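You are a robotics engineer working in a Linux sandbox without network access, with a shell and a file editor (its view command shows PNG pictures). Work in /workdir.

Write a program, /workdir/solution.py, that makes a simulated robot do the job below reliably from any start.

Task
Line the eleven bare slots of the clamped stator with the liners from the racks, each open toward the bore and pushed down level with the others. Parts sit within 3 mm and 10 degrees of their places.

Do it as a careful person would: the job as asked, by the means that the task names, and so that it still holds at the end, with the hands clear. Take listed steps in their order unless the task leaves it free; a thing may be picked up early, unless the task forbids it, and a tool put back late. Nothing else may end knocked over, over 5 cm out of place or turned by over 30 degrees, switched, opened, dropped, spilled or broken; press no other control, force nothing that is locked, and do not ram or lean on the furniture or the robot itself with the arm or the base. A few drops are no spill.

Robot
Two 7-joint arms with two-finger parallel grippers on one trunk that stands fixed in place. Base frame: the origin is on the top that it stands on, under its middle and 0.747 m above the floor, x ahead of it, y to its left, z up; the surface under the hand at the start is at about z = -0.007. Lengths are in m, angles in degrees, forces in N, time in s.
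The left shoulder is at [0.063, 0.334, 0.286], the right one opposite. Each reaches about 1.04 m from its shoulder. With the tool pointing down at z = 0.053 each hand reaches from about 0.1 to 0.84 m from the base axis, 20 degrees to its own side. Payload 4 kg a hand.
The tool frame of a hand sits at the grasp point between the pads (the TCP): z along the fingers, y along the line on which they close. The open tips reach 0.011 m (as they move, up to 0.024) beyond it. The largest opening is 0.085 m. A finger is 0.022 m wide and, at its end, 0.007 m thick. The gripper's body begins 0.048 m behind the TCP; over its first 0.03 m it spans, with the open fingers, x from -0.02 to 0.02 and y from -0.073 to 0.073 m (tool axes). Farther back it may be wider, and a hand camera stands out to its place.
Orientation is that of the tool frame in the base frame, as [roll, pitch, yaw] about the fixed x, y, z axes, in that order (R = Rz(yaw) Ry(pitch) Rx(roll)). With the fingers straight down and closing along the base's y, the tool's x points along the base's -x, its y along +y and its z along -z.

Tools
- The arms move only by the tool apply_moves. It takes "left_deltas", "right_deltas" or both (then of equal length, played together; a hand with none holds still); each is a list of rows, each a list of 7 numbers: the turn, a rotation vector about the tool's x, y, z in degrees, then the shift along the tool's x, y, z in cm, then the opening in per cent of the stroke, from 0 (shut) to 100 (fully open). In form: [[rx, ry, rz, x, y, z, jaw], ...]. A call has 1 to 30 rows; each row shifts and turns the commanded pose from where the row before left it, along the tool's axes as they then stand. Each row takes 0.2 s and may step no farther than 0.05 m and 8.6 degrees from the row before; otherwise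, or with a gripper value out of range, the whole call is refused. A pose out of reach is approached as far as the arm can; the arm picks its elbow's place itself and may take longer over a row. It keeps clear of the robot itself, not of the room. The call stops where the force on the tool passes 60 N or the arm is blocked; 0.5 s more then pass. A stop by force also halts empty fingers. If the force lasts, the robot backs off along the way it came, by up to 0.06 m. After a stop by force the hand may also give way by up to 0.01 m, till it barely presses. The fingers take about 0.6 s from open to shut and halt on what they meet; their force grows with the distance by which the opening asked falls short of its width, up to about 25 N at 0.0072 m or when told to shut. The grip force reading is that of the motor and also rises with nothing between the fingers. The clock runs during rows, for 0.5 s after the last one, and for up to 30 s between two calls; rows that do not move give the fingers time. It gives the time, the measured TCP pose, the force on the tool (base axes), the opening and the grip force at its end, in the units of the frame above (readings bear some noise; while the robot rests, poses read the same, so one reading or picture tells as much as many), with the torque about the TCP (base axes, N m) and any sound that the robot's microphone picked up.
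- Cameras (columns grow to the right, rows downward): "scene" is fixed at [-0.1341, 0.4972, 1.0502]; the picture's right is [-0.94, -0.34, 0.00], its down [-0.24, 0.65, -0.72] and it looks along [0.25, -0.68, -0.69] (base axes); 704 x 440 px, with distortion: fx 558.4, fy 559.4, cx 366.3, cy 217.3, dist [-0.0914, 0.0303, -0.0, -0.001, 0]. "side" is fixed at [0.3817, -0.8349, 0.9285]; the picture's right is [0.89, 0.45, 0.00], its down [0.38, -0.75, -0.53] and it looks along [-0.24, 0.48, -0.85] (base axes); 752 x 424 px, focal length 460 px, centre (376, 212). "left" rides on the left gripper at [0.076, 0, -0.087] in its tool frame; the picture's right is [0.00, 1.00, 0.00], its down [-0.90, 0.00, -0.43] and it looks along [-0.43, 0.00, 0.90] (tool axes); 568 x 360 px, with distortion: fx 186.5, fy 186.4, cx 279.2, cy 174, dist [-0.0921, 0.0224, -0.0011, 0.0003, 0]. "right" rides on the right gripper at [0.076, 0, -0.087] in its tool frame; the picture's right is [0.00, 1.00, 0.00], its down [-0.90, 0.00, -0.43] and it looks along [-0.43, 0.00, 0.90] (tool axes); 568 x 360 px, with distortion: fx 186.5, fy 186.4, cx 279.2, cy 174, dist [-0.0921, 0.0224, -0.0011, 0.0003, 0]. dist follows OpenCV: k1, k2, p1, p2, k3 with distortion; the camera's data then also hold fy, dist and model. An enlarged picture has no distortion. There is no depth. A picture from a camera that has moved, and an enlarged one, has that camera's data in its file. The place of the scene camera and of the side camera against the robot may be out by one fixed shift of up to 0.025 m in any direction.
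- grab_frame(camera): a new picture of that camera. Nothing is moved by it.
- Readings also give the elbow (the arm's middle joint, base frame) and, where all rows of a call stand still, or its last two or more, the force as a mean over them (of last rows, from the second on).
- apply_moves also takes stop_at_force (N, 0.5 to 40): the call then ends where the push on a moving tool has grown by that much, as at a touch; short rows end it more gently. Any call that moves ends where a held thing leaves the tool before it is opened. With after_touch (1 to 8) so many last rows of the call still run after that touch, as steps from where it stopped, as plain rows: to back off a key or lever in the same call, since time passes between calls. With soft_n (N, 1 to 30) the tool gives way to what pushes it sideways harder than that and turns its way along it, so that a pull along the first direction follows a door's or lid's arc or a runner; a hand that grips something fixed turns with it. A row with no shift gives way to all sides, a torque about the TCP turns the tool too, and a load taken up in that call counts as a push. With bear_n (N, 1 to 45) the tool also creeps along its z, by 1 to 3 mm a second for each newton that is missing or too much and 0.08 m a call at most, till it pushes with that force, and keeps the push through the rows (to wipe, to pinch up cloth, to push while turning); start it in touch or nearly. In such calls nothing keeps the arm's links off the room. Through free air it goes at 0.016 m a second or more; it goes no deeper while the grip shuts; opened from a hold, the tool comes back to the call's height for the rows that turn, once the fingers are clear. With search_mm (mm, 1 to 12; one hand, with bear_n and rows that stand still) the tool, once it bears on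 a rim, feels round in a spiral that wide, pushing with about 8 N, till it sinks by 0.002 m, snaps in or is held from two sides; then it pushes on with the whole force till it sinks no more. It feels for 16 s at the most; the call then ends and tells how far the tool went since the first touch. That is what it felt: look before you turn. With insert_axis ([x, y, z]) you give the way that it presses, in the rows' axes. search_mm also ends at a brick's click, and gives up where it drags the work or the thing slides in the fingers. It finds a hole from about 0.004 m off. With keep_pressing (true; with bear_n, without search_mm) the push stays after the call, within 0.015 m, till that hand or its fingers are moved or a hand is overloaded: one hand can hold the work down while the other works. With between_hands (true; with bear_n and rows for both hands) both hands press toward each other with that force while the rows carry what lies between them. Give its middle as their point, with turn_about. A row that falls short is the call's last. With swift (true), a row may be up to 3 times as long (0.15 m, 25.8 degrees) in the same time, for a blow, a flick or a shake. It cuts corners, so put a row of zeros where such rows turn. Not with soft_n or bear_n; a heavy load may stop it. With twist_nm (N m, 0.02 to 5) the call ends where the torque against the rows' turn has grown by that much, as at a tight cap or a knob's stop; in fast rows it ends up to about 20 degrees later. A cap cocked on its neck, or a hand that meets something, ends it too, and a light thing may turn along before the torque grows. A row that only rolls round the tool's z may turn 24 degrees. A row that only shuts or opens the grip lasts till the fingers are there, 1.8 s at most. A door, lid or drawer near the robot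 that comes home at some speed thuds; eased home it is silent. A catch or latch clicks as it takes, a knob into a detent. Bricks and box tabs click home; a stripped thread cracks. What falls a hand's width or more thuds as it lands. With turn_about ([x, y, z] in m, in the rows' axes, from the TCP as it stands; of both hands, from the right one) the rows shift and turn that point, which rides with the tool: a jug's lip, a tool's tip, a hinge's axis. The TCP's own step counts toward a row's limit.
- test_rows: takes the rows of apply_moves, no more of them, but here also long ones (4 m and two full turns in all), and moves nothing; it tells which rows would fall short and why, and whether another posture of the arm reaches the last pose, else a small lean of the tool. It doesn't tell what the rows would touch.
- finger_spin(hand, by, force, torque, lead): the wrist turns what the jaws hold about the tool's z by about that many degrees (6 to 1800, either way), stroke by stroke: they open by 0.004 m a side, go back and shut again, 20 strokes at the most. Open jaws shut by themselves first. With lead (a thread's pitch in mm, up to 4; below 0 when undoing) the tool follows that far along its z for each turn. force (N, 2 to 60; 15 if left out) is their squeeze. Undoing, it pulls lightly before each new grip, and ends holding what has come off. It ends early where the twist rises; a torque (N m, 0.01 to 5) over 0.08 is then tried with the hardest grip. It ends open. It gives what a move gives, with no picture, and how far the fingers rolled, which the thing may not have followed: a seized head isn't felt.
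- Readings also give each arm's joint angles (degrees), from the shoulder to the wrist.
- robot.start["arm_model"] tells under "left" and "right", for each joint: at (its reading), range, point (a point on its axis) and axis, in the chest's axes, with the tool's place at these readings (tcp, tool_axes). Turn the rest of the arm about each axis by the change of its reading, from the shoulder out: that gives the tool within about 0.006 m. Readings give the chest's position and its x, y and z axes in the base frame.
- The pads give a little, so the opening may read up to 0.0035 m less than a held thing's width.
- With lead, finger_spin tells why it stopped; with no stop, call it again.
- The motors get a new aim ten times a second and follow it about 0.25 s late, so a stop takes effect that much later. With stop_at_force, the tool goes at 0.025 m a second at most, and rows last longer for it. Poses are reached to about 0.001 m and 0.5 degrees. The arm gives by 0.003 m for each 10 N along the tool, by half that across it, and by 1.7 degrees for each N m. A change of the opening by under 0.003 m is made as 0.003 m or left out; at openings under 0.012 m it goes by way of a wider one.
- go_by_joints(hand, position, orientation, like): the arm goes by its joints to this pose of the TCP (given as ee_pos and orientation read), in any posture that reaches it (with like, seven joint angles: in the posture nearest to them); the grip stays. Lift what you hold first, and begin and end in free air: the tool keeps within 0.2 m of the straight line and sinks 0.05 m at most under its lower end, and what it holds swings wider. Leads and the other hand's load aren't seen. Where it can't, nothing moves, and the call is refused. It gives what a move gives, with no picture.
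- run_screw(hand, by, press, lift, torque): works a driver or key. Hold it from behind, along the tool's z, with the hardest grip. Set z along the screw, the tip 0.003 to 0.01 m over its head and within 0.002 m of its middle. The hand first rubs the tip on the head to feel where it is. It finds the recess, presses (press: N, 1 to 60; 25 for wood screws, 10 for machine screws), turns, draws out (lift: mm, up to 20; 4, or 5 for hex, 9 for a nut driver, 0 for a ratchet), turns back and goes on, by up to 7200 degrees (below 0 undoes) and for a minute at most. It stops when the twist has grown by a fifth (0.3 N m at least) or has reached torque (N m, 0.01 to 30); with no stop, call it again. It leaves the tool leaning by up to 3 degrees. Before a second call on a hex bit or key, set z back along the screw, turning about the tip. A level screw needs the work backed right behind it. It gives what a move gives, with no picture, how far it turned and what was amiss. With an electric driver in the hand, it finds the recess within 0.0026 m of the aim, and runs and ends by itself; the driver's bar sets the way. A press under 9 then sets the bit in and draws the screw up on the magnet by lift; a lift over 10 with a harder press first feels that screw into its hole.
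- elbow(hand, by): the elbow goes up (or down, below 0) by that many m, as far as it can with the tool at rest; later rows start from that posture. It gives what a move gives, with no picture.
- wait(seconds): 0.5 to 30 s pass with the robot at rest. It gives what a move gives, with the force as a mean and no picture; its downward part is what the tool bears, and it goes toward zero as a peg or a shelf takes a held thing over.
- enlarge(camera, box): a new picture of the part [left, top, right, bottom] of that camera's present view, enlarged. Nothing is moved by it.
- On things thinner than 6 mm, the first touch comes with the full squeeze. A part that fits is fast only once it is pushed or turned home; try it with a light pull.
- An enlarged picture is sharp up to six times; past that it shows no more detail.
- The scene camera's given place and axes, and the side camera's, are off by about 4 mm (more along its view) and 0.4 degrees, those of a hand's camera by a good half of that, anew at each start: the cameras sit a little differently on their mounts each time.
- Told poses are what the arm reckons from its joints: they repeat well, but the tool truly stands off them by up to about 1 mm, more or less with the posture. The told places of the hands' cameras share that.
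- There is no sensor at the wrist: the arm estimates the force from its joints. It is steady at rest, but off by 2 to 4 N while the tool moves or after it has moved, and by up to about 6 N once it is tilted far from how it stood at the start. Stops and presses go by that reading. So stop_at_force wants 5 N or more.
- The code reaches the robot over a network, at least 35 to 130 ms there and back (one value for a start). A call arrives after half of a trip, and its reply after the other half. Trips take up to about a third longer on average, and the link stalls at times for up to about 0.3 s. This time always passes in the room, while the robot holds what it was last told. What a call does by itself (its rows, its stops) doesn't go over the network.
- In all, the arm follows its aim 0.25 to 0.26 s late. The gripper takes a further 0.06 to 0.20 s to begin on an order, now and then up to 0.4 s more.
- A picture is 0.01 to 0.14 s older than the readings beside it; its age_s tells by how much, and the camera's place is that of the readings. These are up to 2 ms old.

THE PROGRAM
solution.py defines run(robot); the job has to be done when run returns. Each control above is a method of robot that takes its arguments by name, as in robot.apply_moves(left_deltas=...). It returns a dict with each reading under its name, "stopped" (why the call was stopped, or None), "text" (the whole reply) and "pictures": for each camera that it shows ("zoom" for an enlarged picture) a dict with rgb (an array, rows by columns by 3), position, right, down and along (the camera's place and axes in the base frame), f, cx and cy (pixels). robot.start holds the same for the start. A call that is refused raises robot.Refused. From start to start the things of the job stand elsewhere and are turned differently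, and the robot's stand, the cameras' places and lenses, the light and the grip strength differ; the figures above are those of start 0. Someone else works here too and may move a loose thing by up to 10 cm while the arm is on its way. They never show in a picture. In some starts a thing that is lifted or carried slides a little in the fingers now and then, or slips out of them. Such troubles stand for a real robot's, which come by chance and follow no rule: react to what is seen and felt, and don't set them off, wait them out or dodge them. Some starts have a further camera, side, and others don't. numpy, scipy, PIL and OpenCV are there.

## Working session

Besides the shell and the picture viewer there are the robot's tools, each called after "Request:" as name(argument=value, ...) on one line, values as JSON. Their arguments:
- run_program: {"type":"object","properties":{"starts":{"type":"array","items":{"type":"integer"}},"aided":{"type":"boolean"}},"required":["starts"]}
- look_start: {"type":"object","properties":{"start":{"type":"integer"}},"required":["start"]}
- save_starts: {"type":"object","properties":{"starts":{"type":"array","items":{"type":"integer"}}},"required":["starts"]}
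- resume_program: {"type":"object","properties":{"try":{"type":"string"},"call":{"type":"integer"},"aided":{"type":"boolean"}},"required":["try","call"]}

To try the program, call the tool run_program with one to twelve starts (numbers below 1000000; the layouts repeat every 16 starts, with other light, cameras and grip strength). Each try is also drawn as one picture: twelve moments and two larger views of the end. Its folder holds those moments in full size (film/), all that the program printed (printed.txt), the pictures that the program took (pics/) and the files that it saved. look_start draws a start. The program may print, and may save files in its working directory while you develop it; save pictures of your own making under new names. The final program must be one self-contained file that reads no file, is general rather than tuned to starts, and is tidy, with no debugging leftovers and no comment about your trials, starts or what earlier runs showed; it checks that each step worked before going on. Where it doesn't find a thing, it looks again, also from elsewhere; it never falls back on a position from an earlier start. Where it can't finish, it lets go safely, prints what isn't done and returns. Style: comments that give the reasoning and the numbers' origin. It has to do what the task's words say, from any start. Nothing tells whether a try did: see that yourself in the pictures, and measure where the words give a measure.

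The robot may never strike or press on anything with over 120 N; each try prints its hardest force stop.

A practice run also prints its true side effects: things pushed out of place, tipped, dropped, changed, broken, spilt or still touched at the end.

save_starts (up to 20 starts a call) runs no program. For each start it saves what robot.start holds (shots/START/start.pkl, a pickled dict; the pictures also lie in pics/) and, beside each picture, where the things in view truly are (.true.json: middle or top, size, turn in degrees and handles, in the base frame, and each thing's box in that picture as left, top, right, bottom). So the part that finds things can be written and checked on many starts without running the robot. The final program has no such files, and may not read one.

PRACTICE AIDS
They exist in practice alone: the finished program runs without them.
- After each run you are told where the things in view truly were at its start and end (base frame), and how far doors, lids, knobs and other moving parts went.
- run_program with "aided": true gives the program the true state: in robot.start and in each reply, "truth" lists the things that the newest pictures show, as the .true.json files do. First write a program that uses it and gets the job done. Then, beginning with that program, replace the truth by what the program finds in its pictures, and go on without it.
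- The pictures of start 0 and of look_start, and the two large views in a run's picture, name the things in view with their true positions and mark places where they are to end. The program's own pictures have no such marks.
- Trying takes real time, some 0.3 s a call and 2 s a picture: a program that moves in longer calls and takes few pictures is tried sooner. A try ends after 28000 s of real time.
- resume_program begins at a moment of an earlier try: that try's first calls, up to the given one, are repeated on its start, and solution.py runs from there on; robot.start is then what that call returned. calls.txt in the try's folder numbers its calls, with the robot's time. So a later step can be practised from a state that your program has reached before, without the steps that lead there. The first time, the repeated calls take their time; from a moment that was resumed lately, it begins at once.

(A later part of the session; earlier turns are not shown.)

```bash
cd /workdir && wc -l src/*.py && cat src/a_head.py src/b_view.py
```

```text
  125 src/a_head.py
   68 src/b2_stator.py
   39 src/b3_bench.py
   74 src/b4_liner.py
  145 src/b_view.py
  173 src/c_plan.py
  114 src/d_arm.py
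  127 src/e_job.py
  137 src/f_line.py
 1002 total
"""Lines the bare slots of a clamped stator with the liners from the racks.

Lengths are in m and angles in degrees. A pose is a 4 x 4 matrix in the base
frame. A liner's own frame sits in the middle of its upper end, with x toward
its closed back and z down its length: the axes of a tool that holds it from
above with the hand camera behind its back.
"""
import heapq
import itertools

import cv2
import numpy as np
from scipy import ndimage, signal
from scipy.optimize import least_squares, linear_sum_assignment
from scipy.spatial.transform import Rotation

MM = 0.001
X, Y, Z = np.eye(3)

# The parts' sizes, measured in enlarged pictures.
SLOTS, SLOT_STEP, BARE_SLOTS = 24, 15.0, 11
RING_RADIUS, SLOT_BACK, BORE_RADIUS = 77.4 * MM, 66.85 * MM, 46.6 * MM
TOOTH_WIDTH = 6.5 * MM
SEAT_RADIUS = 57.4 * MM       # a liner's middle, with equal play before and behind it
STACK_HEIGHT = 80 * MM        # the stator's top face over the bench
SEAT_PROUD = 8 * MM           # a seated liner's top over that face
RACKED_HEIGHT = 84 * MM       # a racked liner's top over the bench
LINER_LENGTH, LINER_DEPTH, LINER_WIDTH = 76 * MM, 18 * MM, 9.2 * MM
RACK_LENGTH, RACK_WIDTH, RACK_HEIGHT = 0.192, 0.06, 0.03    # the longer of the two
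LEAFLET_WIDTH, LEAFLET_SLOPE, LEAFLET_LEAN = 0.42, 0.306, 30.0

# The gripper, from the robot's description.
STROKE, TIP_REACH, PAD_HALF = 85 * MM, 23.5 * MM, 11 * MM


class Setback(Exception):
    """A step did not work out; the job may go on after a new look."""


class Blocked(Setback):
    """An arm did not get to where it was sent."""


# ---------------------------------------------------------------- geometry

def unit(v):
    return v / np.maximum(np.linalg.norm(v, axis=-1, keepdims=True), 1e-12)


def heading(angle):
    a = np.radians(angle)
    return np.stack([np.cos(a), np.sin(a), np.zeros_like(a)], -1)


def bearing(v):
    return np.degrees(np.arctan2(v[1], v[0]))


def shift(v):
    pose = np.eye(4)
    pose[:3, 3] = v
    return pose


def turn(rotation_vector):
    pose = np.eye(4)
    pose[:3, :3] = Rotation.from_rotvec(rotation_vector, degrees=True).as_matrix()
    return pose


def turn_between(a, b):
    """The rotation vector from pose a to pose b, in a's axes."""
    return Rotation.from_matrix(a[:3, :3].T @ b[:3, :3]).as_rotvec(degrees=True)


def downward(position, yaw):
    """The pose with z straight down and x along the bearing yaw."""
    return shift(position) @ turn(yaw * Z) @ turn(180 * X)


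def raised(pose, height):
    return shift(height * Z) @ pose


def apply(pose, points):
    return np.asarray(points) @ pose[:3, :3].T + pose[:3, 3]


def flat_distance(a, b):
    return np.linalg.norm((a - b)[..., :2], axis=-1)


def disc(centre, radius):
    return centre + radius * heading(np.arange(0, 360, 10))


def box_distance(pose, half):
    inverse = np.linalg.inv(pose)

    def distance(points):
        d = np.abs(apply(inverse, points)) - half
        return np.linalg.norm(np.maximum(d, 0), axis=-1) + np.minimum(d.max(-1), 0)
    return distance


def rod_distance(a, b, radius):
    a, span = np.asarray(a), np.subtract(b, a)

    def distance(points):
        t = np.clip(((points - a) * span).sum(-1) / (span * span).sum(-1), 0, 1)
        return np.linalg.norm(points - a - t[..., None] * span, axis=-1) - radius
    return distance


def wall_distance(outward, offset):
    return lambda points: offset - points @ outward


def leaflet_distance(pose):
    """The leaflet is a wedge: a box whose front is cut off by the leaning face."""
    box = box_distance(pose @ shift(0.1 * X), (0.1, LEAFLET_WIDTH / 2, 0.27))
    face = (pose @ turn(LEAFLET_LEAN * Y))[:3, 0]
    return lambda points: np.maximum(box(points), (pose[:3, 3] - points) @ face)


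# ---------------------------------------------------------------- pictures

class View:
    """A picture, with the pose of the camera that took it (as told, unless known better)."""

    def __init__(self, picture, pose=None):
        self.rgb = cv2.GaussianBlur(np.asarray(picture["rgb"], np.float32), (0, 0), 0.7)
        if pose is None:
            pose = shift(picture["position"])
            pose[:3, :3] = np.transpose([picture[axis] for axis in ("right", "down", "along")])
        self.pose = pose
        self.focal = np.array([picture["f"], picture.get("fy", picture["f"])])
        self.centre = np.array([picture["cx"], picture["cy"]])
        self.dist = picture.get("dist", np.zeros(5))

    def project(self, points, pose=None):
        local = apply(np.linalg.inv(self.pose if pose is None else pose), points)
        xy = local[..., :2] / np.maximum(local[..., 2:], MM)
        # The lenses' tangential terms are under a pixel, and fine work uses enlargements.
        r2 = (xy * xy).sum(-1, keepdims=True)
        return self.centre + self.focal * xy * (1 + self.dist[0] * r2 + self.dist[1] * r2 * r2)

    def pixels(self, uv, image=None):
        """The image's values at these pixel coordinates; NaN outside it."""
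        image = self.rgb if image is None else image
        flat = np.clip(uv.reshape(-1, 2) - 0.5, -9, 9999).astype(np.float32)
        # remap takes no map that is longer than 32767, so fold the list.
        folded = np.resize(flat, (len(flat) // 512 + 1, 512, 2))
        values = cv2.remap(image, folded, None, cv2.INTER_LINEAR, borderValue=(np.nan,) * 4)
        return values.reshape(-1, *image.shape[2:])[:len(flat)].reshape(uv.shape[:-1] + image.shape[2:])

    def sample(self, points, image=None):
        return self.pixels(self.project(points), image)

    def scale(self, point):
        """Pixels to the metre at that point."""
        return self.focal[0] / np.linalg.norm(point - self.pose[:3, 3])


def level_grid(centre, half, step):
    axes = [np.arange(-round(h / step), round(h / step) + 1) * step for h in np.broadcast_to(half, 2)]
    x, y = np.meshgrid(*axes, indexing="ij")
    return centre + np.stack([x, y, 0 * x], -1)


# An outline has one row for each of its points: the place, the tangent and how it looks.
STEP, BORDER, RIDGE = range(3)   # brighter to its left; any change of colour; a thin bright line


def polyline(corners, look, spacing=1.0 * MM):
    rows = []
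    for a, b in zip(corners[:-1], corners[1:]):
        count = max(1, round(np.linalg.norm(b - a) / spacing))
        rows += [[*(a + (b - a) * (i + 0.5) / count), *unit(b - a), look] for i in range(count)]
    return np.array(rows)


def arc(radius, first, last, look):
    angles = np.linspace(first, last, round(abs(last - first) / 1.5) + 1)
    return polyline(radius * heading(angles), look, np.inf)


def trace(view, outline, poses):
    """Where the outline lies in the picture for a pose (or for several), and its normals."""
    def project(points):
        return view.project(points @ np.swapaxes(poses[..., :3, :3], -1, -2) + poses[..., None, :3, 3])

    uv = project(outline[:, :3])
    tangent = unit(project(outline[:, :3] + 0.1 * MM * outline[:, 3:6]) - uv)
    return uv, tangent[..., ::-1] * (1, -1)


def contrast(view, uv, normal, look, reach=1.5):
    """How strongly the picture shows such a line there, and how bright it is, in grey levels."""
    left, middle, right = (view.pixels(uv + s * reach * normal) for s in (1, 0, -1))
    step = (left - right).mean(-1)
    border = np.sqrt(((left - right) ** 2).mean(-1))
    # By its weakest colour a white line stands out from green and from wood alike.
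    ridge = middle.min(-1) - np.maximum(left.min(-1), right.min(-1))
    strength = np.where(look == STEP, step, np.where(look == BORDER, border, 2 * ridge))
    return np.nan_to_num(strength), np.nan_to_num(middle.mean(-1))


def clarity(view, uv, normal, look, reach=1.5, full=0.15):
    """From 0 for no such line to 1 for one whose contrast is well over full times its brightness."""
    strength, brightness = contrast(view, uv, normal, look, reach)
    return np.tanh(strength.clip(0) / (brightness + 30) / full)   # 30 mutes the grain in the dark


def match(view, outline, poses, **options):
    """For each pose, the share of the outline that the picture shows."""
    return np.concatenate([clarity(view, *trace(view, outline, some), outline[:, 6], **options).mean(1)
                           for some in np.array_split(poses, len(poses) // 2000 + 1)])


def variations(pose, **ranges):
    """The pose, varied over all combinations of the ranges x, y, z, rx, ry, rz."""
    axes = [ranges.get(name, [0.0]) for name in ("x", "y", "z", "rx", "ry", "rz")]
    grid = np.stack(np.meshgrid(*axes, indexing="ij"), -1).reshape(-1, 6)
    changes = np.tile(np.eye(4), (len(grid), 1, 1))
    changes[:, :3, 3] = grid[:, :3]
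    changes[:, :3, :3] = Rotation.from_rotvec(grid[:, 3:], degrees=True).as_matrix()
    return pose @ changes


def best_match(view, outline, poses, **options):
    return poses[match(view, outline, poses, **options).argmax()]


def span(half, step):
    return np.arange(-round(half / step), round(half / step) + 1) * step


def fit(view, outline, pose, spread, searches, expected=None):
    """Snaps the outline to the picture; gives its pose and the share of it that fits.

    spread is how far the pose may be from the expected one (mm and degrees along its own
    axes); searches are the distances (mm) to look to either side, round by round.
    """
    expected = pose if expected is None else expected

    def placed(x):
        return expected @ shift(x[:3] * MM) @ turn(x[3:])

    x = np.r_[apply(np.linalg.inv(expected), pose[:3, 3]) / MM, turn_between(expected, pose)]
    for search in searches:
        uv, normal = trace(view, outline, placed(x))
        offsets = span(max(1.5, search * MM * view.scale(pose[:3, 3])), 0.125)
        strength, _ = contrast(view, uv[:, None] + offsets[:, None] * normal[:, None],
                               normal[:, None], outline[:, 6:])
        peak = strength.argmax(1)
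        found = (strength.max(1) > 4) & (peak > 0) & (peak < len(offsets) - 1)
        seen, normal = (uv + offsets[peak, None] * normal)[found], normal[found]

        def misses(x):
            return ((view.project(apply(placed(x), outline[found, :3])) - seen) * normal).sum(1)

        # Reweighting drops the points that found some other line.
        weight = np.ones(len(seen))
        for tolerance in (offsets[-1] / 2, offsets[-1] / 4, 0.5):
            weight = 1 / np.hypot(1, misses(x) / max(tolerance, 0.5))
            x = least_squares(lambda x: np.r_[weight * misses(x), x / spread], x, method="lm").x
    return placed(x), np.sum(np.abs(misses(x)) < 0.8) / len(outline)
```

```bash
cd /workdir && cat src/b2_stator.py src/b3_bench.py src/b4_liner.py
```

```text
# ---------------------------------------------------------------- the stator

def mirrored(half):
    """A liner's U, from the corners (mm) of one of its legs."""
    half = MM * np.array(half, float)
    return np.vstack([half * (1, -1, 1), half[::-1]])


# The middle line of a liner's 0.4 mm wall at its drawn-in end.
RIM_CORNERS = mirrored([(-8.2, 2.26, 0), (5.55, 3.81, 0), (8.05, 2.45, 0)])
RIM = polyline(RIM_CORNERS, RIDGE, 0.8 * MM)


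def ring_outline(bare):
    """The stator's top face, in its frame: z up, x toward slot 0."""
    def tooth(angle, radius, side):
        return radius * heading(angle) + side * heading(angle + 90)

    parts = [arc(RING_RADIUS, 0, 360, BORDER)]
    for slot in range(SLOTS):
        before, after = (slot - 0.5) * SLOT_STEP, (slot + 0.5) * SLOT_STEP
        lines = [[tooth(after, BORE_RADIUS, side) for side in (4 * MM, -4 * MM)]]
        if slot in bare:
            radii = (50 * MM, 66 * MM)
            lines += [[tooth(after, r, -TOOTH_WIDTH / 2) for r in radii],
                      [tooth(before, r, TOOTH_WIDTH / 2) for r in radii[::-1]]]
            parts.append(arc(SLOT_BACK, after - 4, before + 4, STEP))
        parts += [polyline(line, STEP, 2 * MM) for line in lines]
    return np.vstack(parts)


def seat(stator, slot):
    """The pose of a liner that is home in this slot."""
    angle = slot * SLOT_STEP
    return stator @ downward(SEAT_RADIUS * heading(angle) + SEAT_PROUD * Z, angle)


def spot_stator(view, centre, half, step):
    """The likeliest stator near centre, by the 24-fold beat of its teeth: (score, pose)."""
    grid = level_grid(centre, half, step)
    grey = np.nan_to_num(view.sample(grid).mean(-1)).astype(float)
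    around = level_grid(np.zeros(3), SLOT_BACK, step)
    radius = np.linalg.norm(around, axis=-1)
    band = (radius > BORE_RADIUS + 3 * MM) & (radius < SLOT_BACK - MM)
    band = band / band.sum()
    mean, square = (signal.fftconvolve(g, band, "same") for g in (grey, grey ** 2))
    beat = signal.fftconvolve(grey, band * np.exp(1j * SLOTS * np.arctan2(around[..., 1], around[..., 0])), "same")
    score = np.abs(beat) / np.sqrt(np.maximum(square - mean ** 2, 0) + 25)
    best = np.unravel_index(score.argmax(), score.shape)
    # The slots are the beat's dark half.
    return score[best], shift(grid[best]) @ turn(np.angle(-beat[best], deg=True) / SLOTS * Z)


def locate_stator(view, centre):
    """The stator's pose and the share of its outline that fits; its size tells the height."""
    outline = ring_outline([])
    guesses = np.array([spot_stator(view, centre + height * Z, 0.09, 0.7 * MM)[1]
                        for height in span(21 * MM, 3 * MM)])
    return fit(view, outline, best_match(view, outline, guesses), (10, 10, 10, 0.01, 0.01, 1), (1.5, 1, 0.7))


def lined_scores(view, stator):
    """For each slot, how much of a liner's rim shows at the seated height."""
    return np.array([match(view, RIM, variations(
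        seat(stator, slot), x=span(MM, 0.25 * MM), y=span(0.8 * MM, 0.2 * MM), rz=span(4, 2))).max()
        for slot in range(SLOTS)])


# ---------------------------------------------------------------- leaflet and racks

def find_leaflet(view, bench):
    """The pose of the middle of the leaflet's lower edge, and the share of it that shows."""
    top = LEAFLET_SLOPE * np.array([np.sin(np.radians(LEAFLET_LEAN)), 0, np.cos(np.radians(LEAFLET_LEAN))])
    side = LEAFLET_WIDTH / 2 * Y
    outline = polyline([top / 2 + side, side, -side, top / 2 - side], STEP, 10 * MM)
    poses = variations(bench @ shift(0.18 * X), x=span(0.1, 5 * MM), y=span(0.25, 8 * MM), rz=span(24, 1.5))
    scores = match(view, outline, poses, reach=8 * MM * view.scale(bench[:3, 3]), full=0.6)
    return poses[scores.argmax()], scores.max()


def woodiness(rgb, white):
    """1 for the racks' orange wood, 0 for grey, green and yellow."""
    red, green, blue = np.moveaxis(np.nan_to_num(rgb) / white + 5, -1, 0)
    return np.clip((red / green - 1.1) / 0.1, 0, 1) * np.clip((green / blue - 1.1) / 0.1, 0, 1)


def spot_rack(view, bench, side, white):
    """The likeliest rack on that side (+1 left, -1 right) of the stator: (score, pose)."""
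    step = 3 * MM
    local = level_grid(np.array([0, side * 0.28, RACK_HEIGHT / 2]), 0.34, step)
    grid = apply(bench, local)
    wood = woodiness(view.sample(grid), white) * (np.linalg.norm(local, axis=-1) > 0.11)
    near = flat_distance(local, side * 0.28 * Y) < 0.2
    around = level_grid(np.zeros(3), 0.14, step)
    best = (-np.inf, None)
    for yaw in span(88, 4):
        across, along = np.abs(around @ heading(yaw)), np.abs(around @ heading(yaw + 90))
        inside = (across < RACK_WIDTH / 2) & (along < RACK_LENGTH / 2)
        border = (across < RACK_WIDTH / 2 + 0.03) & (along < RACK_LENGTH / 2 + 0.03) & ~inside
        # Wood all round it speaks for a tray or a board.
        score = near * signal.fftconvolve(wood, inside / inside.sum() - 2 * border / border.sum(), "same")
        if score.max() > best[0]:
            place = local[np.unravel_index(score.argmax(), score.shape)]
            best = (score.max(), bench @ shift(place * (1, 1, 0)) @ turn(yaw * Z))
    return best


# ---------------------------------------------------------------- liners and fingers

def spot_rims(view, pose, half, yaws):
    """The poses of the upright liners whose rims show level with this pose, clearest first."""
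    step = 0.25 * MM
    local = level_grid(np.zeros(3), half, step)
    uv = view.project(apply(pose, local))
    scores = np.zeros((len(yaws), *local.shape[:2]), np.float32)
    sides = [polyline(ends, RIDGE, 0.8 * MM) for ends in zip(RIM_CORNERS, RIM_CORNERS[1:])]
    for side in sides:
        # All five sides count alike: the short ones tell which way the liner is open.
        share = clarity(view, uv, trace(view, side, pose)[1][0], RIDGE, 2) / len(side) / len(sides)
        for score, yaw in zip(scores, yaws):
            for offset in np.rint(apply(turn(yaw * Z), side[:, :3])[:, :2] / step).astype(int):
                score += np.roll(share, -offset, (0, 1))
    found = []
    while scores.max() > 0.5:
        k, i, j = np.unravel_index(scores.argmax(), scores.shape)
        found.append(pose @ shift(local[i, j]) @ turn(yaws[k] * Z))
        scores[:, flat_distance(local, local[i, j]) < 22 * MM] = 0
    return found


def pad_outline(opening):
    """The grey side of each wide open pad (34 x 5 mm, behind 1.5 mm of rubber) and its far edge."""
    lines = [((11, 1.5, 6), (11, 1.5, -26), STEP), ((11, 6.5, -26), (11, 6.5, -3), STEP),
             ((11, 0, 7.3), (11, 6.5, 7.3), BORDER), ((11, 1.5, -26.7), (11, 6.5, -26.7), BORDER),
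             ((-11, 0, 6), (-11, 0, -26), BORDER)]
    return np.vstack([polyline(((MM * np.array([a, b]) + opening / 2 * Y) * (1, side, 1))[::side], look)
                      for a, b, look in lines for side in (-1, 1)])


def locate_tool(view, tool, opening):
    """Where the pads show the tool to be, and the share of their outline that fits."""
    outline = pad_outline(opening)
    poses = variations(tool, x=span(9 * MM, MM), y=span(8 * MM, 0.7 * MM), z=span(10 * MM, MM))
    guess = best_match(view, outline[::3], poses, reach=3, full=0.5)
    return fit(view, outline, guess, (3, 3, 3, 0.2, 0.2, 0.2), (1, 0.6, 0.4), tool)


# What the hand camera sees of a held liner: its rim, the back of its lower end, its flanks.
LOWER_END = polyline(mirrored([(5.6, 4.0, 76), (8.25, 2.55, 76)])[::-1], STEP, 0.4 * MM)
FLANKS = np.vstack([polyline(MM * np.array([(6, y, 28), (6, y, 72)]), BORDER, 2 * MM) for y in (-4.6, 4.6)])
UPPER_BACK = polyline(mirrored([(7.85, 2.2, 0)]), BORDER, 0.3 * MM)
HELD = np.vstack([RIM[RIM[:, 0] < 5 * MM], UPPER_BACK, LOWER_END, FLANKS])


def locate_held(view, liner):
    """The pose of the liner in the fingers, near the expected one, and the share that fits."""
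    # The pads pinch it at its widest line, so it turns about that point and cannot move across.
    pinch = shift(MM * np.array([5.8, 0, 12]))
    outline = HELD - np.r_[pinch[:3, 3], 0, 0, 0, 0]
    expected = liner @ pinch
    guess = best_match(view, outline, variations(
        expected, z=span(14 * MM, 0.5 * MM), ry=span(15, 0.25), rz=span(6, 3)), reach=2, full=0.3)
    return (lambda pose, share: (pose @ np.linalg.inv(pinch), share))(*fit(view, outline, guess, (0.6, 0.2, 0.6, 0.7, 1, 1), (1, 0.6, 0.4), expected))


def locate_slot(view, stator, bare, slot, tool, liner):
    """The stator's pose from those slots round this one that fingers and liner leave in view."""
    outline = ring_outline(np.mod(bare, SLOTS))
    uv = view.project(apply(stator, outline[:, :3]))
    end, flank, finger = view.project(np.vstack([
        apply(liner, MM * np.array([(10, 0, 76), (6, 6, 50)])), apply(tool, (PAD_HALF, 0, TIP_REACH))]))
    aside, width = np.abs(uv[:, 0] - end[0]), abs(flank[0] - end[0])
    hidden = ((uv[:, 1] > end[1]) & (aside < width)) | ((uv[:, 1] > finger[1]) & (aside < 5 * width))
    near = unit(outline[:, :3]) @ heading(slot * SLOT_STEP) > 0.4
    outline = outline[near & ~hidden]
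    # Under half the slots' 15 mm pitch, so that no slot is taken for its neighbour.
    offsets = span(6 * MM, 0.5 * MM)
    guess = best_match(view, outline, variations(stator, x=offsets, y=offsets), reach=2, full=0.5)
    return fit(view, outline, guess, (3, 3, 2, 0.15, 0.15, 0.5), (1.5, 1, 0.7), stator)
```

```bash
cd /workdir && cat src/c_plan.py src/d_arm.py
```

```text
# ---------------------------------------------------------------- planning

# Balls (x, y, z, radius; tool frame) that cover the hand: linkage, body, wrist,
# hand camera and its strut, the box opposite, and the wrist's sensor head.
HAND_BALLS = MM * np.array(
    [(0, y, -72, 25) for y in (-50, -17, 17, 50)] + [(0, 0, z, 44) for z in range(-115, -300, -45)]
    + [(82, 0, -103, 25), (50, 0, -120, 20), (-43, 0, -105, 27),
       (60, 28, -157, 27), (60, -28, -157, 27)])
LINK_RADIUS = 0.055
# The trunk between the arms: its foot, the plate on that, and the post leaning back.
TRUNK = [rod_distance((0, 0, 0), (0, 0, 0.03), 0.06),
         box_distance(shift((-0.02, 0, 0.098)), (0.088, 0.028, 0.012)),
         rod_distance((0, 0, 0.1), (-0.21, 0, 0.8), 0.022)]
JOINT_MARGIN = np.array([10, 8, 10, 1.5, 10, 4, 10])   # room for the elbow's own drift
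CLEARANCE, TIGHT_CLEARANCE = 12 * MM, 4 * MM   # on the way; at the work, if need be


class Chain:
    """The kinematics of one arm, for many postures at once."""

    def __init__(self, start, hand):
        model = start["arm_model"][hand]
        chest = shift(start["chest position"])
        chest[:3, :3] = np.transpose(start["chest axes"])
        self.at, self.limits = np.array(model["at"]), np.array(model["range"])
        self.points = apply(chest, model["point"])
        self.axes = unit(np.array(model["axis"]) @ chest[:3, :3].T)
        tool = shift(model["tcp"])
        tool[:3, :3] = np.transpose(model["tool_axes"])
        self.tool = chest @ tool
        # With all joints at zero the arm is upright and its axes are +-z and y by turns.
        tool, points, axes = self.frames(np.zeros((1, 7)))
        self.upright_tool, self.signs = tool[0, :3, :3], np.sign(axes[0].sum(1))
        self.foot = points[0, 0] * (1, 1, 0)
        self.shoulder = self.foot + points[0, 1, 2] * Z
        self.upper, self.fore = np.diff(points[0, [1, 3, 5], 2])
        # Drawn-in postures high over the bench, to park in or to pass through.
        options = [self.stances([downward(self.foot + 0.2 * heading(yaw) + 0.45 * Z, yaw)], [])
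                   for yaw in range(-90, 91, 30)]
        self.rests = np.array([q[cost.argmin()] for q, cost in options if len(q)])

    def frames(self, q):
        """The tool's pose and each joint's point and axis, for each row of q."""
        motion = np.tile(np.eye(4), (len(q), 1, 1))
        points, axes = [], []
        for point, axis, angle in zip(self.points, self.axes, np.radians(q - self.at).T):
            points.append(motion[:, :3, :3] @ point + motion[:, :3, 3])
            axes.append(motion[:, :3, :3] @ axis)
            motion[:, :3, :3] @= Rotation.from_rotvec(angle[:, None] * axis).as_matrix()
            motion[:, :3, 3] = points[-1] - motion[:, :3, :3] @ point
        return motion @ self.tool, np.stack(points, 1), np.stack(axes, 1)

    def follow(self, q, pose):
        """The postures nearest to q that reach the pose, and which of them are valid."""
        for _ in range(12):
            tool, points, axes = self.frames(q)
            twist = Rotation.from_matrix(pose[:3, :3] @ tool[:, :3, :3].transpose(0, 2, 1))
            # 0.3 m, the hand's length, makes turns comparable with shifts.
            error = np.hstack([pose[:3, 3] - tool[:, :3, 3], 0.3 * twist.as_rotvec()])
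            reached = np.linalg.norm(error, axis=1) < 0.3 * MM
            if reached.all():
                break
            rates = np.concatenate([np.cross(axes, tool[:, None, :3, 3] - points), 0.3 * axes], 2)
            normal = rates.transpose(0, 2, 1) @ rates + 1e-5 * np.eye(6)
            step = np.degrees(rates @ np.linalg.solve(normal, error[..., None]))[..., 0]
            q = q + step / np.maximum(1, np.abs(step).max(1, keepdims=True) / 15)
        spare = np.minimum(q - self.limits[:, 0], self.limits[:, 1] - q)
        # A nearly straight elbow follows rows badly.
        return q, reached & (spare > JOINT_MARGIN).all(1) & (q[:, 3] > 20)

    def postures(self, pose):
        """Postures that reach the pose, with how far each swings the elbow from upright."""
        wrist = pose[:3, 3] - pose[:3, 2] * np.linalg.norm(self.tool[:3, 3] - self.points[5])
        reach = wrist - self.shoulder
        cosine = (reach @ reach - self.upper ** 2 - self.fore ** 2) / (2 * self.upper * self.fore)
        if not -0.86 < cosine < 0.97:
            return np.empty((0, 7)), np.empty(0)
        bend = np.arccos(cosine)
        lean = np.arccos(unit(reach)[2]) - np.arctan2(self.fore * np.sin(bend),
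                                                      self.upper + self.fore * cosine)
        swings = np.array([1.0, -15, 15, -30, 30, -45, 45])   # 1, as 0 may be singular
        upper = (Rotation.from_rotvec(swings[:, None] * unit(reach), degrees=True)
                 * Rotation.from_euler("ZY", [np.radians(bearing(reach)), lean]))
        hand = ((upper * Rotation.from_rotvec(bend * Y)).inv()
                * Rotation.from_matrix(pose[:3, :3] @ self.upright_tool.T))

        def both_ways(rotation):
            angles = rotation.as_euler("ZYZ", degrees=True)
            return angles, (angles * (1, -1, 1) + (360, 180, 360)) % 360 - 180

        elbow = np.full((len(swings), 1), np.degrees(bend))
        seeds = [np.hstack([a, elbow, b]) for a in both_ways(upper) for b in both_ways(hand)]
        q, valid = self.follow(np.vstack(seeds) * self.signs, pose)
        return q[valid], np.abs(np.tile(swings, 4))[valid]

    def body(self, q):
        """The arm in that posture, as obstacles for the other one."""
        (tool,), (points,), _ = self.frames(q[None])
        return [rod_distance(self.shoulder, points[3], LINK_RADIUS),
                rod_distance(points[3], points[5], LINK_RADIUS),
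                rod_distance(points[5], apply(tool, -0.04 * Z), 0.075),
                rod_distance(*apply(tool, [(0.07, 0, -0.11), (0.06, 0, -0.16)]), 0.05)]

    def clearance(self, q, obstacles, tip_balls=(), root=True):
        """Each posture's least gap to the obstacles and to the arm's own root."""
        tool, points, _ = self.frames(q)
        balls = np.vstack([HAND_BALLS, *tip_balls])
        hand = balls[:, :3] @ tool[:, :3, :3].transpose(0, 2, 1) + tool[:, None, :3, 3]
        elbow, wrist = points[:, 3:4], points[:, 5:6]
        t = np.linspace(0, 1, 6)[:, None]
        centres = np.concatenate(
            [hand, wrist + t * (elbow - wrist), elbow + 0.7 * t * (self.shoulder - elbow)], 1)
        radii = np.r_[balls[:, 3], np.full(2 * len(t), LINK_RADIUS)]
        gaps = [(distance(centres) - radii).min(1) for distance in obstacles]
        if root:
            gaps += [(rod_distance(self.shoulder, end, LINK_RADIUS)(hand) - balls[:, 3]).min(1)
                     for end in (self.foot, elbow)]
        return np.min(gaps, 0)

    def stances(self, poses, obstacles, tip_balls=()):
        """Postures at poses[0] from which straight moves reach the other poses, with costs."""
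        first, swing = self.postures(poses[0])
        if not len(first):
            return first, swing
        q, good, gap, spare = first, True, np.inf, np.inf
        for pose in poses:
            q, valid = self.follow(q, pose)
            good = good & valid
            gap = np.minimum(gap, self.clearance(q, obstacles, tip_balls))
            spare = np.minimum(spare, (self.limits[:, 1] - np.abs(q) - JOINT_MARGIN).min(1))
        # In degrees of joint travel that are worth avoiding the flaw: a swung elbow, a
        # wound-up arm, a joint near its end, a narrow gap.
        cost = (swing + 0.3 * np.abs(first[:, [2, 4]]).sum(1) + 10 * np.maximum(0, 6 - spare)
                + 0.25 * np.maximum(0, 35 - gap / MM) ** 2)
        good = good & (gap > TIGHT_CLEARANCE)
        return first[good], cost[good]

    def passable(self, a, b, obstacles, tip_balls):
        """Whether the joints may run straight from posture a to posture b."""
        t = np.linspace(0, 1, int(np.abs(b - a).max() / 2) + 8)[:, None]
        q = a + t * (b - a)
        tcp = self.frames(q)[0][:, :3, 3]
        # go_by_joints refuses to stray by 0.2 m or to sink by 0.05 m.
        if (np.linalg.norm(tcp - tcp[0] - t * (tcp[-1] - tcp[0]), axis=1).max() > 0.16
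                or tcp[:, 2].min() < min(tcp[0, 2], tcp[-1, 2]) - 0.035):
            return False
        gap = self.clearance(q, obstacles, tip_balls)
        return gap.min() > min(CLEARANCE, gap[0] - MM, gap[-1] - MM)

    def route(self, a, b, obstacles, tip_balls):
        """The shortest passable series of postures from a to b, or None."""
        nodes = [a, b, *self.rests]
        for q in (a, b, (a + b) / 2):
            for height in (0.04, 0.12, 0.22):
                over, valid = self.follow(q[None], raised(self.frames(q[None])[0][0], height))
                nodes += list(over[valid])
        queue, reached = [(0.0, [0])], set()
        while queue:
            length, path = heapq.heappop(queue)
            here = path[-1]
            if here in reached or (
                    here and not self.passable(nodes[path[-2]], nodes[here], obstacles, tip_balls)):
                continue
            if here == 1:
                return [nodes[i] for i in path[1:]]
            reached.add(here)
            for i in set(range(len(nodes))) - reached:
                # Each stop on the way takes about as long as 20 degrees of travel.
                travel = np.linalg.norm(nodes[i] - nodes[here]) + 20
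                heapq.heappush(queue, (length + travel, path + [i]))
        return None


# ---------------------------------------------------------------- the arms

def finger_balls(opening):
    """Balls that cover the fingers and their links at this opening."""
    half = opening / MM / 2
    balls = [(0, half + 5, 13, 13), (0, half + 8, -7, 13), (0, half / 2 + 11, -38, 21)]
    balls += [(x, y, z, r) for x in (-6, 6) for y, z, r in ((half + 24, -28, 11), (half / 2 + 40, -48, 13))]
    return [MM * np.array([x, side * y, z, r]) for side in (-1, 1) for x, y, z, r in balls]


class Arm:
    """One arm with its gripper and hand camera."""

    def __init__(self, robot, hand):
        self.robot, self.hand, self.reply = robot, hand, robot.start
        self.chain = Chain(robot.start, hand)
        self.aim, self.opening = self.pose, STROKE   # as last commanded
        self.lens = View(robot.start["pictures"][hand])
        self.camera = np.linalg.inv(self.pose) @ self.lens.pose   # in the tool frame
        self.held = None   # the pose of the liner in the fingers, in the tool frame

    @property
    def pose(self):
        pose = shift(self.reply[self.hand + "_ee_pos"])
        angles = self.reply[self.hand + "_orientation"]
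        pose[:3, :3] = Rotation.from_euler("xyz", angles, degrees=True).as_matrix()
        return pose

    @property
    def joints(self):
        return np.array(self.reply[self.hand + "_joint angles"], float)

    @property
    def width(self):
        return self.reply[self.hand + "_grip_width"]

    def tip_balls(self):
        """Balls that cover the fingers as they stand, and what they hold."""
        balls = finger_balls(self.width)
        if self.held is not None:
            balls += [(*apply(self.held, z * Z), 11 * MM) for z in np.linspace(0, LINER_LENGTH - 5 * MM, 6)]
        return balls

    def note(self, reply, aim):
        """Takes in a move's reply; False if the move was stopped or fell short."""
        self.reply = reply
        arrived = not reply["stopped"] and np.linalg.norm((self.pose - aim)[:3, 3]) < 3 * MM
        self.aim = aim if arrived else self.pose
        if self.held is not None and self.width < LINER_WIDTH / 2:
            self.held = None
            raise Setback("a liner slipped out of the fingers")
        return arrived

    def move(self, pose, step=20 * MM, **options):
        """Moves straight to the pose, by that step a row; False if it did not get there."""
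        start = self.aim
        twist, way = turn_between(start, pose), (pose - start)[:3, 3]
        count = int(max(np.linalg.norm(way) / step, np.linalg.norm(twist) / 5)) + 1
        poses = [shift(way * t) @ start @ turn(twist * t) for t in np.linspace(0, 1, count + 1)]
        rows = [np.r_[twist / count, 100 * way / count @ here[:3, :3], 100 * self.opening / STROKE].tolist()
                for here in poses[:-1]]
        for first in range(0, count, 30):
            reply = self.robot.apply_moves(**{self.hand + "_deltas": rows[first:first + 30]}, **options)
            if not self.note(reply, poses[min(first + 30, count)]):
                return False
        return True

    def lift(self, height, step=20 * MM, **options):
        return self.move(raised(self.aim, height), step, **options)

    def settle(self, pose, point):
        """Moves to the pose and trims it till this point of the tool is where it belongs."""
        self.move(pose)
        # The arm follows in steps of about 1 mm, so the demand is eased from try to try.
        for tolerance in MM * np.array([0.35, 0.5, 0.65, 0.8]):
            miss = (apply(pose, point) - apply(self.pose, point)) * (1, 1, 0)
            if np.linalg.norm(miss) < tolerance:
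                break
            self.move(shift(miss) @ self.aim)

    def grip(self, opening):
        self.opening = opening
        rows = [[0, 0, 0, 0, 0, 0, 100 * opening / STROKE]] * 2
        self.note(self.robot.apply_moves(**{self.hand + "_deltas": rows}), self.aim)

    def take_posture(self, q):
        pose = self.chain.frames(q[None])[0][0]
        angles = Rotation.from_matrix(pose[:3, :3]).as_euler("xyz", degrees=True)
        try:
            reply = self.robot.go_by_joints(hand=self.hand, position=pose[:3, 3].tolist(),
                                            orientation=angles.tolist(), like=q.tolist())
        except self.robot.Refused as refusal:
            raise Blocked(f"the {self.hand} arm refused a move: {refusal}") from None
        if not self.note(reply, pose):
            raise Blocked(f"the {self.hand} arm was stopped on its way")

    def look(self, points):
        """An enlarged picture that takes in these points."""
        camera = self.pose @ self.camera
        uv = self.lens.project(points, camera)
        box = np.clip([uv.min(0) - 2, uv.max(0) + 2], 0, self.lens.rgb.shape[1::-1])
        reply = self.robot.enlarge(camera=self.hand, box=box.astype(int).ravel().tolist())
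        return View(reply["pictures"]["zoom"], camera)

    def calibrate(self):
        """Corrects the camera's place on the hand by where it sees the pads; False if it doesn't."""
        self.grip(STROKE)
        view = self.look(apply(self.pose, MM * np.array([(11, -58, -30), (11, 58, -30), (11, 0, 15)])))
        seen, share = locate_tool(view, self.pose, self.width)
        if share > 0.7:
            self.camera = np.linalg.inv(seen) @ view.pose
        return share > 0.7
```

```bash
cd /workdir && cat src/e_job.py src/f_line.py
```

```text
# ---------------------------------------------------------------- the workplace

class Workplace:
    """What has been seen on the bench, and the arms' ways through it."""

    def __init__(self, robot):
        self.arms = [Arm(robot, hand) for hand in ("left", "right")]
        self.stator = self.bench = self.leaflet = self.white = None
        self.racks, self.liners, self.bare = [], [], []

    def other(self, arm):
        return self.arms[arm is self.arms[0]]

    def fixtures(self, arm):
        """What the arm keeps clear of wherever it works."""
        root = self.other(arm).chain
        found = TRUNK + [rod_distance(root.foot, root.shoulder + 0.1 * Z, LINK_RADIUS + 0.01)]
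        if self.bench is not None:
            # A wall stands 0.35 m or more behind the stator.
            ahead, origin = self.bench[:3, 0], self.bench[:3, 3]
            found += [wall_distance(ahead, origin @ ahead + 0.34), wall_distance(-Z, -origin[2])]
        if self.leaflet is None:
            return found + [wall_distance(-Z, -0.28)]   # above the leaflet, wherever it is
        return found + [leaflet_distance(self.leaflet)]

    def parts(self):
        """What only the fingers may come near, and only on purpose."""
        found = [box_distance(rack, (RACK_WIDTH / 2, RACK_LENGTH / 2, RACKED_HEIGHT)) for rack in self.racks]
        if self.bench is not None:
            found.append(box_distance(self.bench, (0.08, 0.12, 0.1)))   # the stator with its clamps
        return found

    def travel(self, arm, posture):
        other = self.other(arm)
        obstacles = self.fixtures(arm) + self.parts() + other.chain.body(other.joints)
        route = arm.chain.route(arm.joints, posture, obstacles, arm.tip_balls())
        if route is None:
            raise Blocked(f"no free way for the {arm.hand} arm")
        for q in route:
            arm.take_posture(q)

    def make_way(self, arm, postures):
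        """Parks the other arm away from these postures and from the ways between them."""
        idle = self.other(arm)
        stops = [arm.joints, *postures]
        swept = [rod for a, b in zip(stops, stops[1:]) for q in np.linspace(a, b, 5)
                 for rod in arm.chain.body(q)]
        options = np.vstack([idle.joints, idle.chain.rests])
        room = np.minimum(idle.chain.clearance(options, swept, idle.tip_balls(), root=False), 0.07)
        cost = np.linalg.norm(options - idle.joints, axis=1) - 5000 * room
        cost[1:][idle.chain.clearance(options[1:], self.fixtures(idle)) < CLEARANCE] = np.inf
        for choice in np.argsort(cost):
            if choice == 0:
                return
            try:
                return self.travel(idle, options[choice])
            except Blocked:
                continue

    def go_to_any(self, poses, arms=None):
        """Takes the arm that gets there most easily to one of the poses, and gives that arm."""
        options = [(cost + 0.5 * np.linalg.norm(q - arm.joints), arm, q)
                   for arm in arms or self.arms for pose in poses
                   for q, cost in zip(*arm.chain.stances([pose], self.fixtures(arm), arm.tip_balls()))]
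        for _, arm, q in sorted(options, key=lambda option: option[0])[:12]:
            try:
                self.make_way(arm, [q])
                self.travel(arm, q)
                return arm
            except Blocked:
                continue
        raise Blocked("no arm gets to a place to look from")

    def watch(self, point, height):
        """Brings a hand camera that high over the point, and gives its arm."""
        poses = []
        for yaw in range(0, 360, 30):
            # The view that is free of the fingers has its middle 7 degrees off the tool's axis.
            camera = downward(point + height * (Z + 0.12 * heading(yaw)), yaw)
            poses.append(camera @ shift(-self.arms[0].camera[:3, 3]))
        return self.go_to_any(poses)

    def find_stator(self):
        for arm in self.arms:
            arm.move(raised(arm.pose, max(0, 0.42 - arm.pose[2, 3])), 40 * MM)
        sightings = []
        for arm, side in zip(self.arms, (1, -1)):
            self.go_to_any([downward((0.25, side * 0.2, 0.45), 0)], [arm])
            arm.calibrate()
            middle = np.array([0.27, side * 0.22, STACK_HEIGHT])
            sightings.append(spot_stator(arm.look(disc(middle, 0.4)), middle, 0.4, 2 * MM))
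        _, stator = max(sightings, key=lambda sighting: sighting[0])
        arm = self.watch(stator[:3, 3], 0.36)
        view = arm.look(disc(stator[:3, 3], RING_RADIUS + 8 * MM))
        stator, share = locate_stator(view, stator[:3, 3])
        scores = lined_scores(view, stator)
        middle = ndimage.uniform_filter1d(np.minimum(scores, 0.3), BARE_SLOTS, mode="wrap").argmin()
        self.stator = stator @ turn(middle * SLOT_STEP * Z)
        self.bare = list(range(-5, 6))
        self.bench = raised(self.stator, -STACK_HEIGHT)
        # The stator's grey face shows the light's colour cast.
        face = np.nanmedian(view.sample(disc(stator[:3, 3], 72 * MM)), 0)
        self.white = face / face.mean()

    def find_leaflet(self):
        middle = apply(self.bench, 0.18 * X)
        view = self.watch(middle, 0.53).look(disc(middle, 0.4))
        self.leaflet, share = find_leaflet(view, self.bench)

    def find_liners(self):
        racks, self.liners = [], []
        for side in (-1, 1):
            middle = apply(self.bench, side * 0.28 * Y)
            view = self.watch(middle, 0.5).look(disc(middle, 0.3))
            score, rack = spot_rack(view, self.bench, side, self.white)
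            racks.append(rack)
            tops = rack @ downward(RACKED_HEIGHT * Z, 0)
            arm = self.watch(tops[:3, 3], 0.28)
            for end in (-1, 1):
                half = tops @ shift(end * 0.055 * Y)
                view = arm.look(disc(half[:3, 3], 0.06))
                for liner in spot_rims(view, half, (0.04, 0.075), np.r_[span(12, 3), 180 + span(12, 3)]):
                    if all(flat_distance(liner[:3, 3], known[:3, 3]) > 0.015 for known in self.liners):
                        self.liners.append(liner)
        self.racks = racks


# ---------------------------------------------------------------- the job

PICK_OPENING = 18 * MM   # 4 mm to spare beside the liner, and 6 mm to its neighbours in the rack
CARRY = LINER_LENGTH + 28 * MM   # lifted by this, a liner clears the others and the clamps' bolts


def grasp(pitch, depth):
    """The tool in the liner's frame, with the pads that deep over it and leaning by pitch."""
    return shift((2 * MM, 0, depth / 2)) @ turn(-pitch * Y) @ shift((depth / 2 - TIP_REACH) * Z)


# Each with its cost (as in Chain.stances): upright and deep holds best and shows the most.
GRASPS = [(grasp(pitch, depth * MM), 3 * abs(pitch) + 3 * (26 - depth))
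          for pitch in (0, -10, 10, -20, 20) for depth in (26, 17)]


def leaflet_order(slot):
    """The middle slot, then its four neighbours, then the rest; each side in one go."""
    step = (abs(slot) > 0) + (abs(slot) > 2)
    return step, (slot < 0) == (step == 1), abs(slot)


class Job(Workplace):
    """Takes the liners from the racks to the slots."""

    def stance(self, arm, tool, lowest):
        """The best posture over this tool pose from which the hand can go down to it: (cost, q)."""
        q, cost = arm.chain.stances([raised(tool, height) for height in (CARRY, lowest)],
                                    self.fixtures(arm), finger_balls(PICK_OPENING))
        return (cost.min(), q[cost.argmin()]) if len(q) else (np.inf, None)

    def plan(self):
        """For each bare slot a liner, with an arm and a lean of the hand that suit both."""
        ways = [(arm, hold, cost) for arm in self.arms for hold, cost in GRASPS]
        slots = sorted(self.bare, key=leaflet_order)
        seats = [seat(self.stator, slot) for slot in slots]
        picks = [[self.stance(arm, liner @ hold, 0) for arm, hold, _ in ways] for liner in self.liners]
        places = [[self.stance(arm, home @ hold, 0.02) for arm, hold, _ in ways] for home in seats]
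        cost = np.empty((len(slots), len(picks), len(ways)))
        for i, j, k in np.ndindex(cost.shape):
            # Squared, the way's length pairs each rack with the slots on its own side.
            cost[i, j, k] = (places[i][k][0] + picks[j][k][0] + ways[k][2]
                             + 500 * flat_distance(seats[i][:3, 3], self.liners[j][:3, 3]) ** 2)
        steps = []
        for i, j in zip(*linear_sum_assignment(np.minimum(cost.min(2), 1e6))):
            k = cost[i, j].argmin()
            if np.isfinite(cost[i, j, k]):
                steps.append((*ways[k][:2], self.liners[j], picks[j][k][1], slots[i], places[i][k][1]))
        return steps

    def pick(self, arm, liner, hold):
        """Takes the liner under the hand out of its rack."""
        arm.opening = PICK_OPENING
        arm.move(raised(liner @ hold, 0.05))
        view = arm.look(apply(liner, [(-0.025, -0.05, 0), (0.025, 0.05, 0)]))
        found = spot_rims(view, liner, 22 * MM, span(9, 3))
        if not found or flat_distance(found[0][:3, 3], liner[:3, 3]) > 8 * MM:
            raise Setback("a liner is no longer where it was seen")
        liner, _ = fit(view, RIM, found[0], (5, 5, 0.01, 0.01, 0.01, 5), (0.6, 0.4))
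        arm.move(raised(liner @ hold, 0.034))
        if not arm.lift(-0.034, 4 * MM, stop_at_force=8):
            raise Setback("the fingers met something on their way round a liner")
        arm.grip(0)
        if abs(arm.width - LINER_WIDTH) > 2.5 * MM:
            arm.grip(PICK_OPENING)
            raise Setback("the fingers did not close on a liner")
        arm.held = np.linalg.inv(arm.pose) @ liner
        arm.held[1, 3] = 0   # the fingers centre it
        arm.lift(CARRY, 12 * MM)

    def sight(self, arm, slot):
        """Finds the held liner and its slot in one picture, so that the camera's errors cancel."""
        liner = arm.pose @ arm.held
        view = arm.look(apply(liner, MM * np.array([(-12, 0, -4), (22, -40, 90), (22, 40, 90)])))
        liner, share = locate_held(view, liner)
        arm.held = np.linalg.inv(arm.pose) @ liner
        stator, share = locate_slot(view, self.stator, self.bare, slot, arm.pose, liner)
        return seat(stator, slot)

    def insert(self, arm, slot):
        """Puts the held liner half way into the slot, lets go, and gives the pose of its seat."""
        entry, end = LINER_LENGTH - SEAT_PROUD, LINER_LENGTH * Z
        home = self.sight(arm, slot)
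        for nudge in MM * np.array([0, 0.7, -0.7, 1.4, -1.4]):
            arm.move(raised(home, entry + 7 * MM) @ np.linalg.inv(arm.held))
            home = self.sight(arm, slot)
            arm.settle(raised(home @ shift(nudge * X), entry + 3 * MM) @ np.linalg.inv(arm.held),
                       apply(arm.held, end))
            if (arm.lift(-9 * MM, 1.5 * MM, stop_at_force=6)
                    and arm.lift(home[2, 3] + TIP_REACH + 7 * MM - arm.aim[2, 3], 4 * MM, stop_at_force=12)):
                arm.held = None
                arm.grip(PICK_OPENING)
                return home
            arm.lift(home[2, 3] + entry + 7 * MM - (arm.pose @ arm.held)[2, 3], 8 * MM)
        raise Setback("a liner does not go into its slot")

    def push_home(self, arm, home):
        """Presses the liner down with the shut fingers, and checks by touch that it is level."""
        arm.lift(0.034)
        arm.grip(0)
        # A leaning fingertip touches with one corner, which is brought over the liner.
        lean = turn_between(home, arm.aim)[1]
        corner = -np.clip(lean / 8, -1, 1) * X
        level = home @ shift(3 * MM * corner) @ turn(lean * Y) @ shift(-PAD_HALF * corner - TIP_REACH * Z)
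        arm.move(raised(level, arm.aim[2, 3] - level[2, 3]))
        arm.move(raised(level, 4 * MM), 5 * MM, stop_at_force=20)
        arm.move(raised(level, -7 * MM), 1.2 * MM, stop_at_force=8)
        print('   push', round((arm.pose - level)[2, 3] * 1e3, 1), arm.reply[arm.hand + '_wrist_force'], bool(arm.reply['stopped']))
        arm.move(raised(level, 0.08))

    def line_slots(self):
        for arm, hold, liner, over_rack, slot, over_slot in self.plan():
            print(arm.hand, -turn_between(np.eye(4), hold)[1].round(), (hold[2, 3] * 1e3).round(), slot, liner[:2, 3])
            self.make_way(arm, [over_rack, over_slot])
            self.travel(arm, over_rack)
            self.pick(arm, liner, hold)
            self.travel(arm, over_slot)
            self.push_home(arm, self.insert(arm, slot))
            self.bare.remove(slot)


def run(robot):
    job = Job(robot)
    job.find_stator()
    job.find_leaflet()
    for _ in range(4):
        try:
            job.find_liners()
            job.line_slots()
            break
        except Setback as setback:
            print(setback)
            for arm in job.arms:
                arm.lift(max(0, 0.2 - arm.aim[2, 3]))
            if any(arm.held is not None for arm in job.arms):
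                break
    print('bare', job.bare)
```

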